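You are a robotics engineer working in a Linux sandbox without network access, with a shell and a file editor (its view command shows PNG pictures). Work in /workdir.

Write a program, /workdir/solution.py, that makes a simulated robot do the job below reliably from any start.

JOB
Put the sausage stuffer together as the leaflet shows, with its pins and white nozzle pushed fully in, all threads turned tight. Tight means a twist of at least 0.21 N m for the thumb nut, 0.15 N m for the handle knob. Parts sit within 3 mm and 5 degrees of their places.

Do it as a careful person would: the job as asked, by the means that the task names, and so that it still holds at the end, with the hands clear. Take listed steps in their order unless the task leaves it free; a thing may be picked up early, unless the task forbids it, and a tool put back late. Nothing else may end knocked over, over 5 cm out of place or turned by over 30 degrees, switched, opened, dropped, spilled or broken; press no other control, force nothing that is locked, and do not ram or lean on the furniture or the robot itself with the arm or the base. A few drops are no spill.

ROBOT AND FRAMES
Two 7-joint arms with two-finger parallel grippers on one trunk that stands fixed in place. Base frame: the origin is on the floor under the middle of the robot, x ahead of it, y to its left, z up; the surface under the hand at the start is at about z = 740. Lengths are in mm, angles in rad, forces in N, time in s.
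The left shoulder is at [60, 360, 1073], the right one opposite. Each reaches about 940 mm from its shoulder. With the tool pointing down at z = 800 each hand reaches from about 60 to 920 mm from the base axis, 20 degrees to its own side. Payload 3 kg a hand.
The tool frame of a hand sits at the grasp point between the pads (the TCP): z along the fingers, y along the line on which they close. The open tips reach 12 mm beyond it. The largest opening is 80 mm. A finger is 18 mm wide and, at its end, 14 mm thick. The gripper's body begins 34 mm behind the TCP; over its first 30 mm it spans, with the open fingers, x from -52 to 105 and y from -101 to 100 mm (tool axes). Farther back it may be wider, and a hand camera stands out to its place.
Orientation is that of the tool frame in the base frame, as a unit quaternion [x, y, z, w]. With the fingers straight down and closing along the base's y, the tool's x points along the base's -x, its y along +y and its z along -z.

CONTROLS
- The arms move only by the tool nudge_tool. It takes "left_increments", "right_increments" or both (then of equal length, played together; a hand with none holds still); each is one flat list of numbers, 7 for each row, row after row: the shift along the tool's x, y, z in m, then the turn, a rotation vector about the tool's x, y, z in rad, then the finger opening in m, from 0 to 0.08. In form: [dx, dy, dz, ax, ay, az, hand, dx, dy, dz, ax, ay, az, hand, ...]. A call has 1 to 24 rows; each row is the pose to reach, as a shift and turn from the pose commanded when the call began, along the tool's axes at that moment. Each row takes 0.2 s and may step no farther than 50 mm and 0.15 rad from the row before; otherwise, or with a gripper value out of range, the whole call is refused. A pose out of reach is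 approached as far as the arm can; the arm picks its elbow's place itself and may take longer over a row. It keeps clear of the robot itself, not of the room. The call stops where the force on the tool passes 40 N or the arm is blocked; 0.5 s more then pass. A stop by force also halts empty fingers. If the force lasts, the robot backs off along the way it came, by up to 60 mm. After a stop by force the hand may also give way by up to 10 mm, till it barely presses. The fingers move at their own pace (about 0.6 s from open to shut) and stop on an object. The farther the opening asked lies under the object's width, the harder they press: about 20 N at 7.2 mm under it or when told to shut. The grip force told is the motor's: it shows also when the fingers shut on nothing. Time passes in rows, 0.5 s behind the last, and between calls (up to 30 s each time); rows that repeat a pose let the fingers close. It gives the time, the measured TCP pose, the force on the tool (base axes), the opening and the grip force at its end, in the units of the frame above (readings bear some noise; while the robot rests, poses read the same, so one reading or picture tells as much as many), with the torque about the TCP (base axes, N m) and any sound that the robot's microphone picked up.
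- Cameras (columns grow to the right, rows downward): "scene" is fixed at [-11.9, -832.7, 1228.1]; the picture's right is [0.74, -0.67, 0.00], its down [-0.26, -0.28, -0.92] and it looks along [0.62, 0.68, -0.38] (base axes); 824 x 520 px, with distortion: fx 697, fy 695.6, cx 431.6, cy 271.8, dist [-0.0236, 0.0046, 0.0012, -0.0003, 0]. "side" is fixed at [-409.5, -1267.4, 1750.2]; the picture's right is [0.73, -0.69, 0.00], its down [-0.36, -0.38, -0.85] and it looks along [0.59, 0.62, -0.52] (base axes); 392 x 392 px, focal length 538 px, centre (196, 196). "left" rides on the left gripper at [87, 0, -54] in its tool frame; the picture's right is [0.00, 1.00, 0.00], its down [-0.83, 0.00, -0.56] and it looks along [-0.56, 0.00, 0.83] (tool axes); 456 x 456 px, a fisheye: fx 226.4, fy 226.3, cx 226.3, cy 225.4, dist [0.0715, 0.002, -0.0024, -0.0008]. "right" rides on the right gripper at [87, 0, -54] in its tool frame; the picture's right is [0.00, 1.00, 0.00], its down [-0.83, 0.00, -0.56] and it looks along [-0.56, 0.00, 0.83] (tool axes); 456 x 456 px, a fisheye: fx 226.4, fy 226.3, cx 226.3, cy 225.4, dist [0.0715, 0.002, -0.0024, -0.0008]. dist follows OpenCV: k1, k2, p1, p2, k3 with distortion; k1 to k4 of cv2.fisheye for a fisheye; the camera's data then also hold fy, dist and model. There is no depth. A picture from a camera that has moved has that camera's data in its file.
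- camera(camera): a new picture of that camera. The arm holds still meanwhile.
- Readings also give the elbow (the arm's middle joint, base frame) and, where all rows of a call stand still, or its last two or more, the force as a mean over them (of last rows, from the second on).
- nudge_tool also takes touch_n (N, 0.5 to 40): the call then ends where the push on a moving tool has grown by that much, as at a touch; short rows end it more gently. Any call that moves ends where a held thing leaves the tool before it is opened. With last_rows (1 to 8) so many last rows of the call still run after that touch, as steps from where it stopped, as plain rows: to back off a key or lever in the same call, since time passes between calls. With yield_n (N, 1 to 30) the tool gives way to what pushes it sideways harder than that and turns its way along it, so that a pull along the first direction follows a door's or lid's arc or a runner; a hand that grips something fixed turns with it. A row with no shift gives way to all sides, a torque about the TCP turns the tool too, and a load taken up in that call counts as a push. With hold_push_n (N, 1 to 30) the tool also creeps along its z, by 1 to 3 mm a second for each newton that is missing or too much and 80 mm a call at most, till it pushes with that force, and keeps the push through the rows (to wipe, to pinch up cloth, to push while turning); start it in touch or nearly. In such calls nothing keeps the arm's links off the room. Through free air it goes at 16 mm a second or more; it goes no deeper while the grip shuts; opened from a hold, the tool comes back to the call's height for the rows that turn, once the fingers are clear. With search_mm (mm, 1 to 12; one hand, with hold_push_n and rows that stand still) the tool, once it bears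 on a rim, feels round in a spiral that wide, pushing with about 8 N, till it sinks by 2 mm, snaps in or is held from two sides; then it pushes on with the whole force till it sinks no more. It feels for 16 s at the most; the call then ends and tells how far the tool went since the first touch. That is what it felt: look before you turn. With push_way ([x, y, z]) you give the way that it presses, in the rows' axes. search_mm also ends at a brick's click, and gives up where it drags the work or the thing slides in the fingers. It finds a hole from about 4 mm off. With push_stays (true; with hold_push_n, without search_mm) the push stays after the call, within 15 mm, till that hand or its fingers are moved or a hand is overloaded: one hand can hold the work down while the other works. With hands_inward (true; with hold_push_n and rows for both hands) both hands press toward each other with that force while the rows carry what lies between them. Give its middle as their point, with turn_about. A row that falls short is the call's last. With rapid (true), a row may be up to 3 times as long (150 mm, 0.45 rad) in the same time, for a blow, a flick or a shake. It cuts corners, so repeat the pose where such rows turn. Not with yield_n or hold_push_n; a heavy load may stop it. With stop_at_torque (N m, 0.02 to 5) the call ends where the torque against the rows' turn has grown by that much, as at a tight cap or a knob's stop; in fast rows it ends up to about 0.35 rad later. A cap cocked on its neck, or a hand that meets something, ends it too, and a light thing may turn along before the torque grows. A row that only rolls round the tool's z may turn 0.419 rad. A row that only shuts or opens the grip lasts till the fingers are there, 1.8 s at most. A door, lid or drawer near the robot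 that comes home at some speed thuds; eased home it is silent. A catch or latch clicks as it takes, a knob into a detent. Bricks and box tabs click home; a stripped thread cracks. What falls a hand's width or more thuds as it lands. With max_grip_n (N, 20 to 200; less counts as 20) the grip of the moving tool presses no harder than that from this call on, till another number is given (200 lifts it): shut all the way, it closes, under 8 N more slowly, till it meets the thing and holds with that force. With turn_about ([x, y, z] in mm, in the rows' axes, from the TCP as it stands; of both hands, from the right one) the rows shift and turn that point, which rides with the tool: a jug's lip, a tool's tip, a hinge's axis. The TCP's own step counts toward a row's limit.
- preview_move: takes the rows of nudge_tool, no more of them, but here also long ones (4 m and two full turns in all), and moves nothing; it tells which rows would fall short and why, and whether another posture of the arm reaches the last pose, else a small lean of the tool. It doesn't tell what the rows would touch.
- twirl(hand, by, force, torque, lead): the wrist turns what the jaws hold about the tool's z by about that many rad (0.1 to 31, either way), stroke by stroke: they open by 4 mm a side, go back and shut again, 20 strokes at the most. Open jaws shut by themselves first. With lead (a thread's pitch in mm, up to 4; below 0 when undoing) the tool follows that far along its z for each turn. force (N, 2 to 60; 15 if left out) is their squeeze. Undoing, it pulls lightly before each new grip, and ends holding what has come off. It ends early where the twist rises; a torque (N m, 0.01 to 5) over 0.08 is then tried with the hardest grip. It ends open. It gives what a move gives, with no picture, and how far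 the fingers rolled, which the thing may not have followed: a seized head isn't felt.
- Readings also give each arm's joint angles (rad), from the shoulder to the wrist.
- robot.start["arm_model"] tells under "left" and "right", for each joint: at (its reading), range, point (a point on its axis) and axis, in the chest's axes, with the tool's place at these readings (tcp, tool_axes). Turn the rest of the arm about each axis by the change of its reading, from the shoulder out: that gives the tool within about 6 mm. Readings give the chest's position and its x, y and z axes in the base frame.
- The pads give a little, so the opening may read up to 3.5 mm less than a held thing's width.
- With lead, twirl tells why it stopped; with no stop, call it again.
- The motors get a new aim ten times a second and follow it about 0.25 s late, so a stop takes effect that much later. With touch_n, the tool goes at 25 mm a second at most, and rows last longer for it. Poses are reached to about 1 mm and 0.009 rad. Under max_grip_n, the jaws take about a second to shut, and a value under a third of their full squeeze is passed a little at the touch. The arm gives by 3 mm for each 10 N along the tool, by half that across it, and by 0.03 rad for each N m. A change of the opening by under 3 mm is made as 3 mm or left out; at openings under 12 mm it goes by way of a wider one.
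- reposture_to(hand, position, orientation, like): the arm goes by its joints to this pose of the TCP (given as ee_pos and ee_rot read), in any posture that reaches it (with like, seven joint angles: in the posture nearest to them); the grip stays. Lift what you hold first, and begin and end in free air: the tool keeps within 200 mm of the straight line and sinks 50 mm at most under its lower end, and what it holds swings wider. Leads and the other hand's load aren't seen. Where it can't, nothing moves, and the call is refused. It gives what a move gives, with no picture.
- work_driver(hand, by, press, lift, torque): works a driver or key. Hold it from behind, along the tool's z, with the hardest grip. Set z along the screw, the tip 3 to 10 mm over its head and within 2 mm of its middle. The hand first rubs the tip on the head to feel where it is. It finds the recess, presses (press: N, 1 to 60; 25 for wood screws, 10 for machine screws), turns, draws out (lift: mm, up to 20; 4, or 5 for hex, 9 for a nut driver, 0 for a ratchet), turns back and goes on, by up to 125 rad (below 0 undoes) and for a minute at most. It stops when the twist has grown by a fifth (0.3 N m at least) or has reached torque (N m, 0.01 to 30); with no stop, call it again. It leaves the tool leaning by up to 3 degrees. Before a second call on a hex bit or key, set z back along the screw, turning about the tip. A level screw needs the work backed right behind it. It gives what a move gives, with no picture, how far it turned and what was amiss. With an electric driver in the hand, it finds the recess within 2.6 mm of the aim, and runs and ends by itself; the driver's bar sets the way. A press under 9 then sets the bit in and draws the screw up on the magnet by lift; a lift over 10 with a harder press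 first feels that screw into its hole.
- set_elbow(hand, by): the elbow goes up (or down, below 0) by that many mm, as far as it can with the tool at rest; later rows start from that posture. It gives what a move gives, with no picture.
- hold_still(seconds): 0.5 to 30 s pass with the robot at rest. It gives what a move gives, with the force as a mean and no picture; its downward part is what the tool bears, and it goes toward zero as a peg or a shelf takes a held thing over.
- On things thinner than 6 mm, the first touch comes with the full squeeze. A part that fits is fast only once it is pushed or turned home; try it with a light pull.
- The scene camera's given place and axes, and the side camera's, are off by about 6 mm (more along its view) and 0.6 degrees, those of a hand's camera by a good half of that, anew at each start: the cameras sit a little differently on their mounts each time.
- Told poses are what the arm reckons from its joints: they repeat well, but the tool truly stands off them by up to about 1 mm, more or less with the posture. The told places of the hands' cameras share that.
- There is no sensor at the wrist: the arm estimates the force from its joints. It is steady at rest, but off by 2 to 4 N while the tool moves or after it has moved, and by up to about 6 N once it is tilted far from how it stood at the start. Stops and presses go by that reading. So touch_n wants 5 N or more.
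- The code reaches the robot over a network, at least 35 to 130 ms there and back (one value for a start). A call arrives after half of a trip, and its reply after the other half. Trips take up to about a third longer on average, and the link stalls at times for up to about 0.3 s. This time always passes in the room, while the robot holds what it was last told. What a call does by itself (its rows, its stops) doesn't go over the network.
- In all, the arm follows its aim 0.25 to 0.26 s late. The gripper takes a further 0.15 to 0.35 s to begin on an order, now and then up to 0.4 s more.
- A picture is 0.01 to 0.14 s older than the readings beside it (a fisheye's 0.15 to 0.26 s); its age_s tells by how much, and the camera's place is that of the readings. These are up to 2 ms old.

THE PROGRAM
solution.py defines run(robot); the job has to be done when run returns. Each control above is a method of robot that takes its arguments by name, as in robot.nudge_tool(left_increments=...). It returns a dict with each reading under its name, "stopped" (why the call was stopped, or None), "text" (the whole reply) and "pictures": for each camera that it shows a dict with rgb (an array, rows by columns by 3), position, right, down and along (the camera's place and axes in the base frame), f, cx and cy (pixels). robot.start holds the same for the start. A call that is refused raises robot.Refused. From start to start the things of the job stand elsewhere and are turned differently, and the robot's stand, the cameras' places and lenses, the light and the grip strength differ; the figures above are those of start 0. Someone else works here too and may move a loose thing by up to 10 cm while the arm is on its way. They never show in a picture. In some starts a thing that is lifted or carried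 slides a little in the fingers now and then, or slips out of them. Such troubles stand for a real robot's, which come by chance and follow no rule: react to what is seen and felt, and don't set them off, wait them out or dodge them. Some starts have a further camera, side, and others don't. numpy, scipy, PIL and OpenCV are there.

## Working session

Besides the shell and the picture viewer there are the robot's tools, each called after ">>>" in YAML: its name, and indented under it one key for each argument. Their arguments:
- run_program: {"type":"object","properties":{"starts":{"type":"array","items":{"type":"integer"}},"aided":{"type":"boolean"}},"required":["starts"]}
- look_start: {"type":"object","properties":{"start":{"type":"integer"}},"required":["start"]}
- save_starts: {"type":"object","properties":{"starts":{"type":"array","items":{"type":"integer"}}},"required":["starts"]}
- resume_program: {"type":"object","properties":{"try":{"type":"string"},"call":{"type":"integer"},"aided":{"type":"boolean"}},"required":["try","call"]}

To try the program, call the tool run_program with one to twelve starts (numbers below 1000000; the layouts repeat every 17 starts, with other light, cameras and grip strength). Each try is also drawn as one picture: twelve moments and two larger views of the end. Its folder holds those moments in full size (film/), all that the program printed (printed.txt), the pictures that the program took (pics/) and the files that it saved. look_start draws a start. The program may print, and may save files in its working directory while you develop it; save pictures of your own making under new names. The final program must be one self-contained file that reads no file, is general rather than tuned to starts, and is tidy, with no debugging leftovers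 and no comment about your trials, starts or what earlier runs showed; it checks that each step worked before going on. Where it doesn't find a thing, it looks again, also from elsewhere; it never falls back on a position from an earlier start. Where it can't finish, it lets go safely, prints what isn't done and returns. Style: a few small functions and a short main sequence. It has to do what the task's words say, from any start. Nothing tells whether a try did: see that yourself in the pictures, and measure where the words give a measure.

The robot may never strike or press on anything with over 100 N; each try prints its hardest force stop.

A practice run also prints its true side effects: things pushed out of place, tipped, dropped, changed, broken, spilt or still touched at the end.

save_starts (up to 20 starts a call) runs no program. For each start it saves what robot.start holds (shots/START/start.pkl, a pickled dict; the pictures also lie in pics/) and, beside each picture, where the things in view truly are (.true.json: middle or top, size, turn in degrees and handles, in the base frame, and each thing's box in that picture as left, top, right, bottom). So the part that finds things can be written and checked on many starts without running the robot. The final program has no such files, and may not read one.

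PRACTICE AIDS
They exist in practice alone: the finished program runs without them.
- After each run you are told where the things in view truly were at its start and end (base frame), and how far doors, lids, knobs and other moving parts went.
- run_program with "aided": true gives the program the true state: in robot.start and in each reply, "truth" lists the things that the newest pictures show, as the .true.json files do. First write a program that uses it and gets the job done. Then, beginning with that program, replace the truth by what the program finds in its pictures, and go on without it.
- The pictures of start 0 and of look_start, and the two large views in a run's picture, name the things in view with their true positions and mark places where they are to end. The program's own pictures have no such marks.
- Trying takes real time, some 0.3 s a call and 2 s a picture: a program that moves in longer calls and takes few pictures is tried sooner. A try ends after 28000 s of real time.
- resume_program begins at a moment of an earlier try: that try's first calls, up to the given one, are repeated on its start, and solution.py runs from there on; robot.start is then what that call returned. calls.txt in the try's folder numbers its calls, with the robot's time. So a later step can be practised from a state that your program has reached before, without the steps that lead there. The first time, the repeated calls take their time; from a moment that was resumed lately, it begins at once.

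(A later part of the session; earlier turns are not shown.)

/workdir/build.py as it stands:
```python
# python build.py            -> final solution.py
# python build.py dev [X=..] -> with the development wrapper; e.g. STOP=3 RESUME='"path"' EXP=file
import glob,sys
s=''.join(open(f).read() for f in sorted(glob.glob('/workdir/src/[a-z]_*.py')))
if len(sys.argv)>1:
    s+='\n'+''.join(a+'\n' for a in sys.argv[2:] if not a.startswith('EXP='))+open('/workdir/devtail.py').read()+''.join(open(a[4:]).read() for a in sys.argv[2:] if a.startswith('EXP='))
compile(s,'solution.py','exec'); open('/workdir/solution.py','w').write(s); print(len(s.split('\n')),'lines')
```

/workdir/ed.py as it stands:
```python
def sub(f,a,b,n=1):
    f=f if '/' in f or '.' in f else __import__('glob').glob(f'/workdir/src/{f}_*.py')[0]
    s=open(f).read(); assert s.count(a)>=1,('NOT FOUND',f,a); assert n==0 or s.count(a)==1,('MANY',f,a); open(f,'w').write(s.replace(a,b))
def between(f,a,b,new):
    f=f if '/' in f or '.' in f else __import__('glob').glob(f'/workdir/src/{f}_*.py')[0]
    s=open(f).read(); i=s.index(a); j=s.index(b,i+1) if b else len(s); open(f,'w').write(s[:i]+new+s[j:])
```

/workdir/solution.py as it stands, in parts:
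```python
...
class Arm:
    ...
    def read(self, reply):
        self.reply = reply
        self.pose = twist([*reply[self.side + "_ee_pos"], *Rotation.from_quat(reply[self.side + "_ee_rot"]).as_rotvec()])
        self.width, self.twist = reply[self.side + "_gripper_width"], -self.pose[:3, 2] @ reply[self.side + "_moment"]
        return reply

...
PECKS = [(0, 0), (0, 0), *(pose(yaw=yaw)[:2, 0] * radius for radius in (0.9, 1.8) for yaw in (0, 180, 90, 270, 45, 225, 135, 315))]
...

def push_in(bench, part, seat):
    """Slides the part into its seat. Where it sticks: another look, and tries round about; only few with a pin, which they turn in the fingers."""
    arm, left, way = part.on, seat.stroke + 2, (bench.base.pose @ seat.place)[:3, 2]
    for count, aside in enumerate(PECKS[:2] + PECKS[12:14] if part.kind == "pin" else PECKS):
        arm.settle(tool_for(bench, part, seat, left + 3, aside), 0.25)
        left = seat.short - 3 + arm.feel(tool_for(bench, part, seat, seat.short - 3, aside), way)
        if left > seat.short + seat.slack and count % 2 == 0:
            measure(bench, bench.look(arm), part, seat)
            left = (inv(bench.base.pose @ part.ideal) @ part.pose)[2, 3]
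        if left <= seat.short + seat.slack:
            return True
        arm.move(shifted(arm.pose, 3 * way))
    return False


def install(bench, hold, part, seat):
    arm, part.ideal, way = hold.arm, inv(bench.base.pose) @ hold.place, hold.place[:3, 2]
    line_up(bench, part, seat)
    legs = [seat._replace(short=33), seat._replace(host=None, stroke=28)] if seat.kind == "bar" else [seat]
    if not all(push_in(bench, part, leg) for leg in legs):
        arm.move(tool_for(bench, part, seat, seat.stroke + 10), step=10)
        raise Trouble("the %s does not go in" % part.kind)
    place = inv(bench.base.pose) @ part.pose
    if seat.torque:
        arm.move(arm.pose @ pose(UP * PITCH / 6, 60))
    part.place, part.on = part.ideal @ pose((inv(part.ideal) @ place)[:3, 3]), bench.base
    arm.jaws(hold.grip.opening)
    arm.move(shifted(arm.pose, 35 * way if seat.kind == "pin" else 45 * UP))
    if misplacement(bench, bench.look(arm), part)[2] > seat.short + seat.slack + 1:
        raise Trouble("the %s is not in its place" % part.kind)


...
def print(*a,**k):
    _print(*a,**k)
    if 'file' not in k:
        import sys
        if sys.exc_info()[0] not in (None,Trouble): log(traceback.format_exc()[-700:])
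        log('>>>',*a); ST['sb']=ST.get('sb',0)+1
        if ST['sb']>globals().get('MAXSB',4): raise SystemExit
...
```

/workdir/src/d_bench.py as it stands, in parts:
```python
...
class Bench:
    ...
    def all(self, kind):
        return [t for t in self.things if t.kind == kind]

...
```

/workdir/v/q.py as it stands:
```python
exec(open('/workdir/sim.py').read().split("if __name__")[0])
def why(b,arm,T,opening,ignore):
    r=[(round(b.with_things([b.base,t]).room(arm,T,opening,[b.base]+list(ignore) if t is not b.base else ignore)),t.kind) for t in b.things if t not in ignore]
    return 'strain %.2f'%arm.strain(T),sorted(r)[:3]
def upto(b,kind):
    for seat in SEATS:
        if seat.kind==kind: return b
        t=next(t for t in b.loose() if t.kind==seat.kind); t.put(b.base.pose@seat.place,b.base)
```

```bash
cd /workdir && sed -n 224,362p runs/070_start68/log.txt | cut -c1-200
```

```text
471 STEP 9 bar
471 PLAN bar SEAT right from [582.0 257.0] grip 0 cost 10 t 754/820
475   locate bar [-1.7 -2.2  0.0 -0.1] agr 0.79/309 col 0.36 true-est [-1.0 -2.0  0.0] yaw 7.0 tilt 0
478   locate bar [ 0.3  0.2  0.0 -0.1] agr 0.80/492 col 0.70 true-est [-1.0 -1.0  0.0] yaw 7.0 tilt 0
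480   feel left -0.9 free F [ 0.5  0.1 -2.0]
482   take True width 31.6
486   held [-1.7 -1.2 -0.1  0.2  0.2  0.6] agr 0.90/434 col 0.59 true-est [-2.0 -1.0 -0.0] yaw -90.0 tilt 1
486   stuffer [-0.0  0.0  0.0  0.0] agr 0.46/49 plunger [ 1.0  0.7  1.3  0.0 -0.0  0.0] agr 0.00/0 col 0.00
489   held [-1.7 -1.2 -0.0  0.2  0.2  0.5] agr 0.84/435 col 0.60 true-est [-2.0 -1.0  0.0] yaw -90.0 tilt 0
489   stuffer [ 0.7  1.0 -0.2 -0.0] agr 0.55/638 plunger [ 1.0  0.7  1.3  0.0 -0.0  0.0] agr 0.48/123 col 0.00
492   held [-1.6 -1.1 -0.0  0.3  0.2  0.6] agr 0.88/436 col 0.60 true-est [-1.0 -1.0  0.0] yaw -90.0 tilt 0
492   stuffer [0.0 0.0 0.0 0.0] agr 0.47/75 plunger [ 1.0  0.7  1.3  0.0 -0.0  0.0] agr 0.00/0 col 0.00
495   held [-1.8 -1.1  0.0  0.3  0.2  0.6] agr 0.88/435 col 0.60 true-est [-1.0 -1.0 -0.0] yaw -89.0 tilt 0
495   stuffer [0.0 0.0 0.0 0.0] agr 0.52/77 plunger [ 1.0  0.7  1.3  0.0 -0.0  0.0] agr 0.00/0 col 0.00
499   feel left -0.0 free F [-2.0  1.8 -4.6]
503   feel left 11.6 touch F [-0.5  2.2 -2.8]
505   held SLID [-5.5 -1.0 -0.2  0.2  8.7  0.6] [-0.0 -0.0  0.0  0.0  0.0 -0.0] agr 0.61/343 col 0.56 true-est [-1.0 -4.0 -2.0] yaw -89.0 tilt 8
505   stuffer [0.0 0.0 0.0 0.0] agr 0.42/332
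510   feel left 13.6 touch F [ 0.2  4.3 -2.7]
515   feel left 14.3 touch F [ 0.2  2.6 -3.0]
517   held SLID [ 2.0 -0.4  0.5 -0.2  7.5 -0.4] [ 0.0  0.0  0.0 -0.0 -0.0 -0.0] agr 0.91/292 col 0.62 true-est [-1.0 -1.0 -0.0] yaw -89.0 tilt 7
517   stuffer [0.0 0.0 0.0 0.0] agr 0.33/187
522   feel left 17.0 touch F [-0.2  1.6 -3.3]
527   feel left 15.1 touch F [-0.4  0.5 -1.9]
529   held SLID [-2.7  0.0 -3.4  0.1 -0.1 -0.0] [ 0.0 -0.0  0.0 -0.0 -0.0  0.0] agr 0.21/304 col 0.28 true-est [-2.0 -3.0 -1.0] yaw -90.0 tilt 6
529   stuffer [0.0 0.0 0.0 0.0] agr 0.32/158
534   feel left 17.4 touch F [-0.3  3.6 -4.1]
539   feel left 17.9 touch F [ 1.0  2.9 -5.7]
541   held SLID [-8.5  0.0  7.8  0.1  6.5  0.1] [ 0.0 -0.0 -0.0 -0.0 -0.0 -0.0] agr 0.89/277 col 0.46 true-est [ -1.0 -13.0   1.0] yaw -90.0 tilt 7
541   stuffer [0.0 0.0 0.0 0.0] agr 0.32/132
546   feel left 23.3 touch F [ 0.0 14.4 -3.6]
551   feel left 25.9 touch F [-0.7 11.1 -4.5]
553   held [ 0.2 -0.2  1.2 -0.1  0.7 -0.1] agr 0.88/290 col 0.44 true-est [ -1.0 -14.0  -0.0] yaw -89.0 tilt 2
553   stuffer [0.0 0.0 0.0 0.0] agr 0.19/105
558   feel left 26.7 touch F [ 2.0 13.9 -8.5]
563   feel left 28.7 touch F [-1.2  0.9 -3.0]
565   held [ 0.4  0.2  1.0 -0.2  0.7 -0.1] agr 0.83/338 col 0.32 true-est [ -1.0 -13.0  -1.0] yaw -90.0 tilt 0
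565   stuffer [0.0 0.0 0.0 0.0] agr 0.16/111
570   feel left 28.6 touch F [ 0.5  1.2 -0.2]
575   feel left 28.9 touch F [ 1.5 -0.1 -1.8]
577   held [ 0.1 -0.0  1.4 -0.2  0.2 -0.1] agr 0.80/322 col 0.41 true-est [ -2.0 -14.0  -1.0] yaw -90.0 tilt 0
577   stuffer [0.0 0.0 0.0 0.0] agr 0.20/109
582   feel left 28.4 touch F [-2.1  0.9  0.3]
587   feel left 28.4 touch F [-0.8  1.9 -1.5]
589   held [ 1.4 -0.0  0.8 -0.1 -0.1 -0.1] agr 0.79/332 col 0.42 true-est [ -1.0 -12.0  -0.0] yaw -90.0 tilt 0
589   stuffer [0.0 0.0 0.0 0.0] agr 0.27/107
594   feel left 28.8 touch F [ 0.1  1.1 -0.4]
599   feel left 28.9 touch F [-0.4  1.8 -1.2]
601   held [ 1.2  0.1  0.8 -0.4  0.0 -0.4] agr 0.59/321 col 0.42 true-est [ -2.0 -13.0   0.0] yaw -90.0 tilt 0
601   stuffer [0.0 0.0 0.0 0.0] agr 0.24/107
606   feel left 29.0 touch F [-1.9  0.7 -1.8]
608 >>> Setback: the bar does not go in
613   held [ 0.2  0.1  1.1  0.1 -0.1  0.1] agr 0.56/443 col 0.25 true-est [  6.0 -12.0  -0.0] yaw -60.0 tilt 0
615   feel left 3.3 touch F [-0.2  1.3 -1.3]
631   examine bar True at [497.9 211.9 746.0] tip 0 fill 0.33 agr 0.75/767 col 0.58 true-est [-1.0  1.0  0.0] yaw -59.0 tilt 0
633   unwind left
671   examine bar True at [497.8 211.9 746.0] tip 0  agr 0.74/768 col 0.57 true-est [-1.0  1.0  0.0] yaw -59.0 tilt 0
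671 SURVEY done t 1042/1322 [-0.2 -3.9  5.3 -0.1 -0.4 -0.2] [ 3.3  1.5 -1.2  0.0  0.1  0.3]
671 STEP 9 bar
671 PLAN bar SEAT right from [498.0 212.0] grip 0 cost 17 t 1042/1323
672    ELBOW [223.0, 419.0, 1350.1] [680.9, 332.2, 1248.7]
672   unwind left
677   locate bar [ 0.2 -2.1  0.0 -0.2] agr 0.79/309 col 0.83 true-est [-3.0 -0.0  0.0] yaw -59.0 tilt 0
680   locate bar [0.5 0.3 0.0 0.0] agr 0.77/491 col 0.59 true-est [-2.0 -0.0  0.0] yaw -59.0 tilt 0
682   feel left -0.2 free F [-1.1  1.3 -1.4]
684   take True width 31.6
688   held [-0.3 -1.5 -0.7  0.2 -0.3  0.6] agr 0.89/431 col 0.56 true-est [-1.0 -1.0 -1.0] yaw -91.0 tilt 0
688   stuffer [ 0.0 -0.0  0.0 -0.0] agr 0.27/49 plunger [ 1.0  0.7  1.3  0.0 -0.0  0.0] agr 0.00/0 col 0.00
691   held [-0.4 -1.3 -0.0  0.2 -0.3  0.7] agr 0.84/432 col 0.57 true-est [-1.0 -1.0 -0.0] yaw -90.0 tilt 0
691   stuffer [ 0.2  1.8 -1.0  0.8] agr 0.47/665 plunger [ 1.0  0.7  1.3  0.0 -0.0  0.0] agr 0.49/125 col 0.00
694   held [-0.4 -1.3 -0.6  0.2 -0.4  0.6] agr 0.88/432 col 0.58 true-est [-1.0 -0.0  0.0] yaw -90.0 tilt 0
694   stuffer [0.0 0.0 0.0 0.0] agr 0.60/75 plunger [ 1.0  0.7  1.3  0.0 -0.0  0.0] agr 0.00/0 col 0.00
697   held [-0.5 -1.4 -0.3  0.1 -0.3  0.6] agr 0.88/431 col 0.57 true-est [-1.0 -0.0 -0.0] yaw -89.0 tilt 0
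697   stuffer [0.0 0.0 0.0 0.0] agr 0.64/78 plunger [ 1.0  0.7  1.3  0.0 -0.0  0.0] agr 0.00/0 col 0.00
701   feel left -0.1 free F [-0.5  0.5 -2.9]
705   feel left 12.4 touch F [ 0.6  1.7 -3.3]
707   held SLID [-5.8 -1.0 -0.3  0.2  8.3  0.6] [ 0.0  0.0 -0.0  0.0 -0.0  0.0] agr 0.59/344 col 0.58 true-est [-1.0 -5.0 -1.0] yaw -89.0 tilt 8
707   stuffer [0.0 0.0 0.0 0.0] agr 0.31/330
712   feel left 21.7 touch F [ 0.2  5.3 -5.2]
717   feel left 22.1 touch F [-1.3  3.3 -4.4]
719   held [ 0.6 -0.2  1.5 -0.1  3.3 -0.0] agr 0.56/355 col 0.52 true-est [-1.0 -4.0  1.0] yaw -88.0 tilt 4
719   stuffer [0.0 0.0 0.0 0.0] agr 0.36/231
724   feel left 26.1 touch F [-2.1  4.6 -3.8]
729   feel left 28.3 touch F [-0.3  2.6 -4.3]
731   held SLID [-0.9 -0.7  0.5 -0.0  5.3 -0.1] [ 0.0  0.0  0.0 -0.0  0.0 -0.0] agr 0.56/350 col 0.48 true-est [-1.0 -5.0 -0.0] yaw -88.0 tilt 2
731   stuffer [0.0 0.0 0.0 0.0] agr 0.22/203
736   feel left 30.0 touch F [-1.8  1.1 -1.5]
741   feel left 30.1 touch F [-0.6  1.1 -0.7]
743   held [-0.2  0.4  0.9 -0.3  0.2 -0.3] agr 0.88/368 col 0.51 true-est [-1.0 -6.0 -0.0] yaw -89.0 tilt 0
743   stuffer [0.0 0.0 0.0 0.0] agr 0.24/208
748   feel left 29.3 touch F [-1.2  2.2 -1.7]
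753   feel left 29.1 touch F [-2.1  4.0 -3.3]
755   held [-0.8  0.2  0.6 -0.2 -0.0 -0.3] agr 0.88/369 col 0.52 true-est [-1.0 -6.0 -0.0] yaw -89.0 tilt 0
755   stuffer [0.0 0.0 0.0 0.0] agr 0.36/202
760   feel left 29.5 touch F [-1.7  2.8 -2.6]
765   feel left 29.6 touch F [ 0.3  2.3 -3.5]
767   held [-0.2  0.5  0.8 -0.3 -0.3 -0.3] agr 0.87/368 col 0.51 true-est [-1.0 -5.0 -0.0] yaw -89.0 tilt 0
767   stuffer [0.0 0.0 0.0 0.0] agr 0.27/212
772   feel left 29.3 touch F [-1.1  2.7 -0.8]
777   feel left 29.3 touch F [-0.7  0.3 -1.6]
779   held [ 0.3  0.2  0.4 -0.3 -0.7 -0.3] agr 0.89/369 col 0.47 true-est [-1.0 -5.0 -0.0] yaw -89.0 tilt 0
779   stuffer [0.0 0.0 0.0 0.0] agr 0.24/211
784   feel left 29.6 touch F [-3.7  1.5 -1.0]
789   feel left 29.8 touch F [-0.3 -0.8 -2.9]
791   held [ 0.1  0.2  0.5 -0.2 -0.6 -0.3] agr 0.89/364 col 0.53 true-est [-1.0 -5.0 -0.0] yaw -89.0 tilt 0
791   stuffer [0.0 0.0 0.0 0.0] agr 0.29/212
796   feel left 29.5 touch F [-2.9 -0.3 -2.0]
801   feel left 29.2 touch F [-1.7  3.7 -3.0]
803   held [-0.2  0.6  0.3 -0.4 -0.5 -0.3] agr 0.88/371 col 0.50 true-est [-1.0 -5.0 -0.0] yaw -89.0 tilt 0
803   stuffer [0.0 0.0 0.0 0.0] agr 0.26/196
808   feel left 30.0 touch F [-0.3  1.5 -2.9]
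810 >>> Setback: the bar does not go in
815   held [ 3.7  0.0 -0.5 -0.1 -0.7 -0.3] agr 0.87/426 col 0.36 true-est [-1.0 -2.0 -1.0] yaw -60.0 tilt 0
817   feel left 3.6 touch F [-1.7  0.8 -3.4]
831   examine bar True at [ 492.2 -375.6  746.0] tip 0  agr 0.60/739 col 0.81 true-est [-1.0 -0.0  0.0] yaw -60.0 tilt 0
834   unwind right
872   examine bar True at [ 492.2 -375.2  746.0] tip 0  agr 0.64/738 col 0.81 true-est [-1.0 -1.0  0.0] yaw -60.0 tilt 0
872 SURVEY done t 1307/1761 [-0.2 -3.6  5.6 -0.1 -0.4 -0.2] [ 2.8  1.7 -1.3  0.1  0.2  0.3]
872 STEP 9 bar
872 PLAN bar SEAT right from [ 492.0 -375.0] grip 0 cost 25 t 1307/1762
874   unwind right
878   locate bar [-0.3 -1.4  0.0 -0.2] agr 0.81/309 col 0.84 true-est [ 0.0 -0.0  0.0] yaw -60.0 tilt 0
881   locate bar [ 0.8 -0.0  0.0  0.0] agr 0.72/496 col 0.79 true-est [-0.0  0.0  0.0] yaw -60.0 tilt 0
883   feel left 0.4 free F [-0.5  0.9 -0.3]
885   take True width 31.6
889   held [-0.8 -1.4 -0.3  0.1 -0.1 -0.2] agr 0.90/434 col 0.61 true-est [-1.0 -1.0 -1.0] yaw 91.0 tilt 0
889   stuffer [ 0.0  0.0  0.0 -0.0] agr 0.18/55 plunger [ 1.0  0.7  1.3  0.0 -0.0  0.0] agr 0.00/0 col 0.00
892   held [-0.7 -1.6 -0.3  0.1 -0.1 -0.1] agr 0.84/432 col 0.60 true-est [-1.0 -1.0 -1.0] yaw 90.0 tilt 0
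892   stuffer [-0.4  1.6  0.0  0.5] agr 0.43/615 plunger [ 1.0  0.7  1.3  0.0 -0.0  0.0] agr 0.18/121 col 0.00
895   held [-1.0 -1.3 -0.6  0.1 -0.1 -0.2] agr 0.89/435 col 0.61 true-est [-2.0 -1.0 -1.0] yaw 90.0 tilt 0
895   stuffer [-0.0  0.0  0.0  0.0] agr 0.43/87 plunger [ 1.0  0.7  1.3  0.0 -0.0  0.0] agr 0.00/0 col 0.00
898   held [-1.1 -1.5 -0.4  0.2 -0.2 -0.2] agr 0.89/433 col 0.61 true-est [-1.0 -0.0 -0.0] yaw 91.0 tilt 0
898   stuffer [-0.0  0.0  0.0  0.0] agr 0.43/92 plunger [ 1.0  0.7  1.3  0.0 -0.0  0.0] agr 0.00/0 col 0.00
902   feel left 0.2 free F [-0.1 -0.9 -4.8]
906   feel left 3.8 touch F [-2.4  1.4 -4.4]
910   stuffer [-0.3  0.0  0.0 -0.4] agr 0.55/1287
910   stuffer [ 0.0 -0.0  0.4 -0.2] agr 0.55/1280 bar [-0.4 -0.0  0.1 -0.1 -0.1  0.3] agr 0.81/430 col 0.68
910   TRUE bar [  0.0   1.0 172.0] y-180 t0 z166.0;
910 STEP 10 nut
```

```bash
cd /workdir && cat > e_bar.py <<'EOF'
from ed import *
sub('h','''def push_in(bench, part, seat):
    """Slides the part into its seat. Where it sticks: another look, and tries round about; only few with a pin, which they turn in the fingers."""
''','''def push_in(bench, part, seat, pecks):
    """Slides the part into its seat. Where it sticks: another look, and further tries round about."""
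''')
sub('h','''enumerate(PECKS[:2] + PECKS[12:14] if part.kind == "pin" else PECKS):''','''enumerate(pecks):''')
sub('h','''def install(bench, hold, part, seat):
''','''def goes_in(bench, part, seat):
    """A pin that sticks turns in the fingers, so it gets few tries. A bar that meets a stud tips, so each try starts above the studs."""
    if seat.kind == "bar":
        rod, studs = seat._replace(short=33), seat._replace(host=None, stroke=28)
        return push_in(bench, part, rod, PECKS) and any(push_in(bench, part, studs, [(0, y)]) for y in (0, 1, -1))
    return push_in(bench, part, seat, [(0, y) for y in (0, 0, 1.8, -1.8)] if seat.kind == "pin" else PECKS)


def install(bench, hold, part, seat):
''')
sub('h','''    legs = [seat._replace(short=33), seat._replace(host=None, stroke=28)] if seat.kind == "bar" else [seat]
    if not all(push_in(bench, part, leg) for leg in legs):
''','''    if not goes_in(bench, part, seat):
''')
EOF
PYTHONPATH=. python e_bar.py && rm e_bar.py && python build.py dev MAXSB=8 && python -c "import ast;ast.parse(open('solution.py').read());print('ok')" && cat src/d_bench.py src/e_grips.py
```

```text
2160 lines
ok


# ---------------------------------------------------------------- getting about

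class Bench:
    """The arms, and what is known of the things on the table."""

    def __init__(self, robot):
        self.robot, self.arms = robot, [Arm(robot, side) for side in ("right", "left")]
        self.things = [Thing(kind, pose()) for kind in ON_THE_TABLE]
        self.things += [Thing(kind, place, *self.all("holder")) for kind, place in HOLDER_LOAD]
        self.edge, self.doubtful = None, set()  # the near edge of the room on the table; the parts that may have fallen
        self.leeway = 0  # by how much plans may eat into the margins

    def all(self, kind):
        return [t for t in self.things if t.kind == kind]

    @property
    def base(self):
        return self.things[0]

    def with_things(self, things):
        bench = copy.copy(self)
        bench.things = things
        return bench

    def stuck(self, text):
        self.leeway = 0.04
        return Trouble(text)

    def seated(self, seat):
        return next((t for t in self.all(seat.kind) if t.on is self.base and norm(t.place[:3, 3] - seat.place[:3, 3]) < 15), None)

    def undone(self):
        return [seat for seat in SEATS if not (self.seated(seat) and self.seated(seat).done)]

    def loose(self):
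        return [t for t in self.things if t.kind in GRIPS and not t.rides(self.base)]

    def load(self, arm):
        return [t for t in self.things if t.rides(arm)]

    def room(self, arm, T, opening, ignore=(), most=30.0):
        """How far the arm at pose T, with its load, stays from the table and the things on it."""
        load = self.load(arm)
        bodies = [(hand_model(round(arm.width if load else opening)), T)] + [(t.model, T @ inv(arm.pose) @ t.pose) for t in load if t not in ignore]
        forearm, base = arm.forearm(T), self.base
        most = min(most, forearm[:, 2].min() - 90 - TABLE, *(3 * clearance(model, P) for model, P in bodies))
        for thing in self.things:
            if most > 0 and thing not in load and thing not in ignore:
                back, doubt = inv(thing.pose), 0 if thing.rides(base) or thing.kind == "holder" else 5
                if norm(apply(back, forearm) - thing.model.middle, axis=1).min() < thing.model.radius + 110:
                    most = min(most, thing.model.distance(apply(back, forearm)).min() - 75)
                for model, P in bodies:
                    most = thing.model.gap(model, back @ P, most + doubt) - doubt
        return most

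    def route(self, arm, goal):
        """Waypoints to the goal: straight if that is free, else over the things and the other arm."""
        ends, other = (arm.pose, goal), self.arms[arm is self.arms[0]]
        is_far = norm(goal[:2, 3] - arm.pose[:2, 3]) > 100 and not self.load(arm)

        def room(T):
            return min(self.room(arm, T, arm.opening), arm.gap(T, other, other.pose))

        def shortfall(T):
            wanted = min(22, *(least + 0.15 * norm(T[:2, 3] - end[:2, 3]) for least, end in zip(rooms, ends)))
            return max(wanted - room(T), 50 * (arm.strain(T) - 1.05))

        rooms, tried = [room(T) - 2 for T in ends], []
        for height in range(int(TABLE + 300 if is_far else min(T[2, 3] for T in ends)), 1300, 40):
            for corners, longest_tilted in ((ends, 250), (map(upright, ends), 250), (ends, np.inf)):
                way = [shifted(T, UP * max(height - T[2, 3], 0)) for T in corners]
                span = way[1][:3, 3] - way[0][:3, 3]
                if norm(span) > longest_tilted:
                    way[1:1] = upright(shifted(way[0], 0.2 * span)), upright(shifted(way[1], -0.2 * span))
                way = [*(arm.within_reach(T) for T in way), goal]
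                tried.append((max(shortfall(T) for a, b in zip((arm.pose, *way), way) for T in arm.line(a, b, 25)), way))
                if tried[-1][0] <= 0:
                    return way
        worst, way = cheapest(tried) or (np.inf, None)
        if worst > 15:
            raise Trouble("no free way for the %s arm" % arm.side)
        return way

    def travel(self, arm, goal):
        arm.move(*self.route(arm, goal), step=25 if self.load(arm) else 40)

    def park(self, arm):
        if norm(arm.pose[:3, 3] - arm.home[:3, 3]) > 20:
            self.travel(arm, arm.home)
        if arm.wound_up():
            arm.unwind()

    def turn_to(self, arm, opening):
        """Gives this arm the table to itself."""
        for other in self.arms:
            if other is not arm or arm.wound_up():
                self.park(other)
        arm.opening = opening

    def look(self, arm):
        arm.read(self.robot.hold_still(seconds=0.6))
        return View(arm, self.robot.camera(camera=arm.side)["pictures"][arm.side])

    def look_from(self, arm, T):
        self.travel(arm, T)
        return self.look(arm)

    def look_from_above(self, arm, T, height):
        poses = [arm.within_reach(shifted(P, UP * h)) for P in (upright(T), T) for h in range(height, 400, 30)]
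        free = (P for P in poses if arm.strain(P) < 1 and self.room(arm, P, arm.opening) > 25)
        return self.look_from(arm, next(free, min(reversed(poses), key=lambda P: max(arm.strain(P), 1))))


# ---------------------------------------------------------------- how parts are held and where they go

class Grip:
    """The tool's pose in the part's frame, the part's width there, and how little this grip is liked."""

    def __init__(self, tool, width, cost=0.0, spare=24):
        self.tool, self.width, self.cost, self.opening = tool, width, cost, min(max(width + spare, 30), 80)


def grips(at, yaws, tilts, width, frame=np.eye(4), cost=0):
    """Grips at a point of a part that stands, or that lies as in frame; the first tilt is the best."""
    return [Grip(inv(frame) @ tool_pose(at, yaw, tilt), width, cost + abs(tilt - tilts[0]) / 8) for yaw in yaws for tilt in tilts]


def fallen_grips(kind, rest, along, width, tilts=(-50,), yaws=(-90,), off=(0, 0)):
    """Grips on a part that lies in an unusual rest, at a point along its axis or so far aside of and above that.
    From a flat grip, tipping the hand over turns the part by a quarter."""
    T = rests(kind)[rest]
    _, y, z = apply(T, UP * along)
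    return grips((off[0], y, max(z + off[1], TABLE + 15.5)), yaws, tilts, width, T, 6)


def head_grips(width):
    """Grips from all sides on a nut or the knob, by which it is turned over step by step."""
    return [Grip(tool_pose((0, 0, 15 if abs(tilt) < 100 else 7.5), 0, tilt) @ pose(-4 * UP), width, 3)
            for tilt in (-25, 25, 40, -50, 70, -70, 90, -90, 130, 155, 180)]


def low_grips(places, width, leans):
    """Grips along a flat part with the fingertips just over the table. The hand may lean sideways to reach farther."""
    found = []
    for x, yaw, tilt, lean in itertools.product(places, (0, 180), (0, 20, -20), leans):
        T = tool_pose((x, 0, 0), yaw, tilt) @ pose((0, 0.35 * lean, 0), roll=lean)
        lowest = apply(T, hand_model(width + 16).cloud)[:, 2].min()
        found.append(Grip(shifted(T, UP * (1.2 - lowest)), width, abs(lean) + abs(tilt) / 8, 16))
    return found


GRIPS = {
    "yellow nozzle": grips((0, 0, 86), [0], (0, -20, 20), 14.5) + grips((0, 0, 75), [0], (40, -40), 16, cost=4)
    + fallen_grips("yellow nozzle", 1, 75, 16),
    "column": grips((0, 0, 145), [0], (0, 15, -15), 14) + grips((0, 0, 145), [90], (0, 15, -15), 20)
    + fallen_grips("column", 1, 143, 20) + fallen_grips("column", 2, 143, 14),
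    "pin": grips((0, -26, 8.5), [90], (24, 29), 18, LYING),
    "barrel": [g for a in (0, 15, 30) for side in (-1, 1)
               for g in grips(apply(pose(yaw=a * side), (0, -41.5, 88)), [a * side + 90 - 90 * side], (0, 15, -15), 3)],
    "white nozzle": grips((0, -60, 2.5), [90], (0, 10), 20.5, LYING) + grips((0, -46, 3.5), [90], (22,), 21.5, LYING, 2),
    "plunger": grips((0, 0, 188), [0], (0, -20), 14),
    "cover": grips((0, 0, 28), [0], (-50, -46, -54), 30),
    "bar": grips((38, 0, 13.5), [0], (0,), 32),
    "nut": grips((0, 0, 15), [0], (0,), 30),
    "handle": grips((0, 0, 14), [0], (0,), 26),
    "knob": grips((0, 0, 18), [0], (0,), 26.5),
}
# Grips that serve only to move a part on the table or to turn it over.
SPARE_GRIPS = {
    "pin": grips((0, -17, 6), [90, -90], (0,), 18, LYING) + grips((0, -17, 8.5), [90, -90], (-25,), 18, LYING)
    + grips((0, 0, 7.5), [0, 180], (0, 15), 59, LYING, 8) + fallen_grips("pin", 1, 14, 18) + fallen_grips("pin", 1, 2, 18, (0,)),
    "column": fallen_grips("column", 1, 75, 20, (0, 20, -20)) + fallen_grips("column", 2, 75, 14, (0, 20, -20)),
    "yellow nozzle": fallen_grips("yellow nozzle", 1, 50, 19.5, (0, 20, -20)),
    "white nozzle": grips((0, -50, 2.5), [-90], (0,), 21, LYING),
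    "cover": grips((0, 0, 26), [0], (0, -25), 30),
    "bar": grips((0, 0, 14), [0], (0,), 32),
    "nut": head_grips(30),
    "knob": head_grips(26.5),
    "handle": grips((0, 0, 16), [0], (-25, 25), 26),
}
# Grips for sliding a long part over the table.
SLIDE_GRIPS = {"bar": low_grips((45, 70, 92), 32, (0, 5, -5, 8, -8)), "handle": low_grips((0, 30), 26, (0, 7, -7, 12, -12))}
# For a heavy part that has fallen over: grips for sliding it, grips for standing it up, and the share of its turn that
# the hand then makes; by the rest it swings in the fingers.
Toppled = collections.namedtuple("Toppled", "sliding raising shares")
TOPPLED = {
    "plunger": Toppled(*(fallen_grips("plunger", 1, along, 14, (0, -20), [-90]) + fallen_grips("plunger", 1, along, 14, (0, 20), [90])
                         for along in (90, 180)), (0.3, 0)),
    "barrel": Toppled([g for rest, side in ((2, 1), (3, -1)) for tilt, yaw in ((22, 90), (-22, -90))
                       for g in fallen_grips("barrel", rest, 24.5, 29, [tilt], [side * yaw + 90], (58 * side, -25))],
                      [g for rest in (2, 3) for side in (-1, 1) for g in fallen_grips("barrel", rest, 109, 3, off=(41.5 * side, 0))],
                      (1, 0.85, 0.7)),
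}
# Grips for pushing a part home that is already in its hole.
PUSH_GRIPS = {"pin": grips((0, -29, 4), [90], (33, 28), 18, LYING), "white nozzle": GRIPS["white nozzle"]}

# A part goes onto its host against its own z, over the stroke. Within the slack of home, it has passed all that can
# stop it. Some are let go short of home, to be pushed or screwed on.
Seat = collections.namedtuple("Seat", "kind host place stroke slack short torque", defaults=(0, 0))
SEATS = [
    Seat("yellow nozzle", None, pose((67.4, 50, 16)), 29, 10),
    *(Seat("column", None, pose((x, 0, 16)), 40, 8) for x in (-88, 88)),
    *(Seat("pin", None, pose((x, -10.6, 40.5)) @ LYING, 32, 5, 7) for x in (-88, 88)),
    Seat("barrel", None, pose((0, -0.5, 16)), 20, 5),
    Seat("white nozzle", "barrel", pose((0, -47.5, 40.5)) @ LYING, 25, 5, 1.5),
    Seat("plunger", "barrel", pose((0, 0, 20)), 111, 6),
    Seat("cover", "plunger", pose((0, 0, 123)), 117, 5),
    Seat("bar", "plunger", pose((0, 0, 166)), 74, 5),
    *(Seat("nut", "column", pose((x, 0, 178)), 14, 3.5, 7, 0.21) for x in (-88, 88)),
    Seat("handle", "plunger", pose((0, 0, 210)), 30, 5),
    Seat("knob", "plunger", pose((0, 0, 226)), 14, 3.5, 7, 0.15),
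]
PITCH = 1.25
```

```bash
cd /workdir && cat fuzz.py | head -60
```

```text
# kinematic dry run of the whole program with random moves and drops: python fuzz.py seed...
exec(open('/workdir/v/q.py').read())
import traceback
G=dict(rng=None,b=None,ev=[],bad=set(),at='')
def nudge(s,poses,openings=None,**o):
    b=G['b']
    if openings: s.opening=openings[-1]
    s.width=s.opening if s.opening else G.get('w',0)
    for T in poses[::3]+poses[-1:]:
        st=s.strain(T)
        if st>1.12 and not (norm(T[:3,3]-s.home[:3,3])<150): G['bad'].add('strain:%s:%s'%(s.side[0],G['at']))
        if not G.get('low') and b.room(s,T,s.opening,[t for t in b.things if t in G.get('ign',[])],0)<-4: G['bad'].add('hit:%s'%G['at'])
    o_=b.arms[s is b.arms[0]]
    if G['at'][:7]!='tighten' and s.gap(poses[-1],o_,o_.pose)<-10: G['bad'].add('arms:%s'%G['at'])
    s.pose=poses[-1]
Arm.nudge=nudge; Arm.wound_up=lambda s:False
Arm.read=lambda s,r: Arm_read(s,r) if 'left_ee_pos' in r else r
def Arm_read(s,reply):
    s.reply=reply; s.pose=twist([*reply[s.side+"_ee_pos"],*Rotation.from_quat(reply[s.side+"_ee_rot"]).as_rotvec()]); s.width=80; s.twist=0
FR.twirl=lambda s,**k:{'stopped':'twist'}
Bench.look=lambda s,a:None
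def check_neighbours(*a): pass
def locate_held(*a): pass
def try_places(*a): pass
def holds_twist(*a): return True
def shows(*a): return False
def examine(b,p): list(inspect(b,p)); return True
def locate_stuffer(b,v,hosts,*a):
    r=G['rng']; b.base.place=G['base']@pose((*r.normal(0,.8,2),0),r.normal(0,.2))
    for h in hosts: h.place=h.ideal@pose((*r.normal(0,.6,2),0))
def misplacement(b,v,p): locate_stuffer(b,v,{p:0}); return np.zeros(3)
def survey(b):
    G['base']=b.base.place
    for arm in b.arms:
        b.turn_to(arm,80); arm.pose=arm.within_reach(tool_pose((*LOOKOUTS[arm.side][-1],TABLE+335),0,-10))
def scatter(b,t,reach,turn,rest=None):
    r=G['rng']
    for _ in range(200):
        a,d=r.uniform(0,6.3),r.uniform(.3,1)*reach; at=np.r_[t.pose[:2,3]+d*np.array([np.cos(a),np.sin(a)]),0]
        P=pose(at,r.uniform(-180,180))@rests(t.kind)[rest] if rest is not None else shifted(t.pose,at-t.pose[:3,3]*[1,1,0])
        if gap_round(b,t,P,turn)>=turn and apply(P,t.model.cloud)[:,0].min()>b.edge-10 and -640<P[1,3]<450: t.put(P); return True
def locate(b,v,t,hi):
    r=G['rng']
    if not hi and not G.get('moved') and t.on is None and r.random()<.08 and scatter(b,t,100,15):
        G['moved']=1; G['ev'].append('~%s%s'%(t.kind[:4],t.pose[:2,3].round())); raise Trouble('moved')
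def stage(name):
    f=globals()[name]
    def g(b,*a):
        old=G['at'],G.get('ign',[]); p=next((x for x in a if isinstance(x,Thing)),None) or next((b.seated(x) for x in a if isinstance(x,Seat)),None) or a[0].thing
        G['at']=name+':'+p.kind; G['ign']=[p]+(b.all('handle') if name=='tighten' else []); G['w']=a[0].grip.width if name=='take' else G.get('w',0)
        try: r=f(b,*a)
        finally: G['at'],G['ign']=old
        if name=='take' and r and p.kind in DROPS and G['rng'].random()<.09:
            arm=p.on; k=G['rng'].choice(DROPS[p.kind]); p.put(p.pose)
            if scatter(b,p,130,2,k): G['w']=0; arm.width=0; G['ev'].append('v%s%d%s'%(p.kind[:4],k,p.pose[:2,3].round())); raise Trouble('dropped')
            p.put(p.pose,arm)
        return r
    globals()[name]=g
DROPS={'nut':[0,1,2,3],'knob':[0,1,2],'pin':[0,0,0,1],'bar':[0],'handle':[0,0,1],'cover':[0,0,0,1],'barrel':[0],'plunger':[0],'column':[1,1,2],'yellow nozzle':[1],'white nozzle':[0]}
for n in('take','install','put_down','tighten','push_home','shove'): stage(n)
```

```bash
cd /workdir && export OMP_NUM_THREADS=1 && (timeout 400 python fuzz.py 1 2>&1 | tail -5) ; python build.py dev MAXSB=8
```

```text
  File "/workdir/src/c_vision.py", line 266, in spill
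    colour, inside = likeness(view.tint, thing.model.paints[0]), view.silhouette(thing.model, thing.pose, len(view.rgb))
                              ^^^^^^^^^
AttributeError: 'NoneType' object has no attribute 'tint'

2160 lines
```

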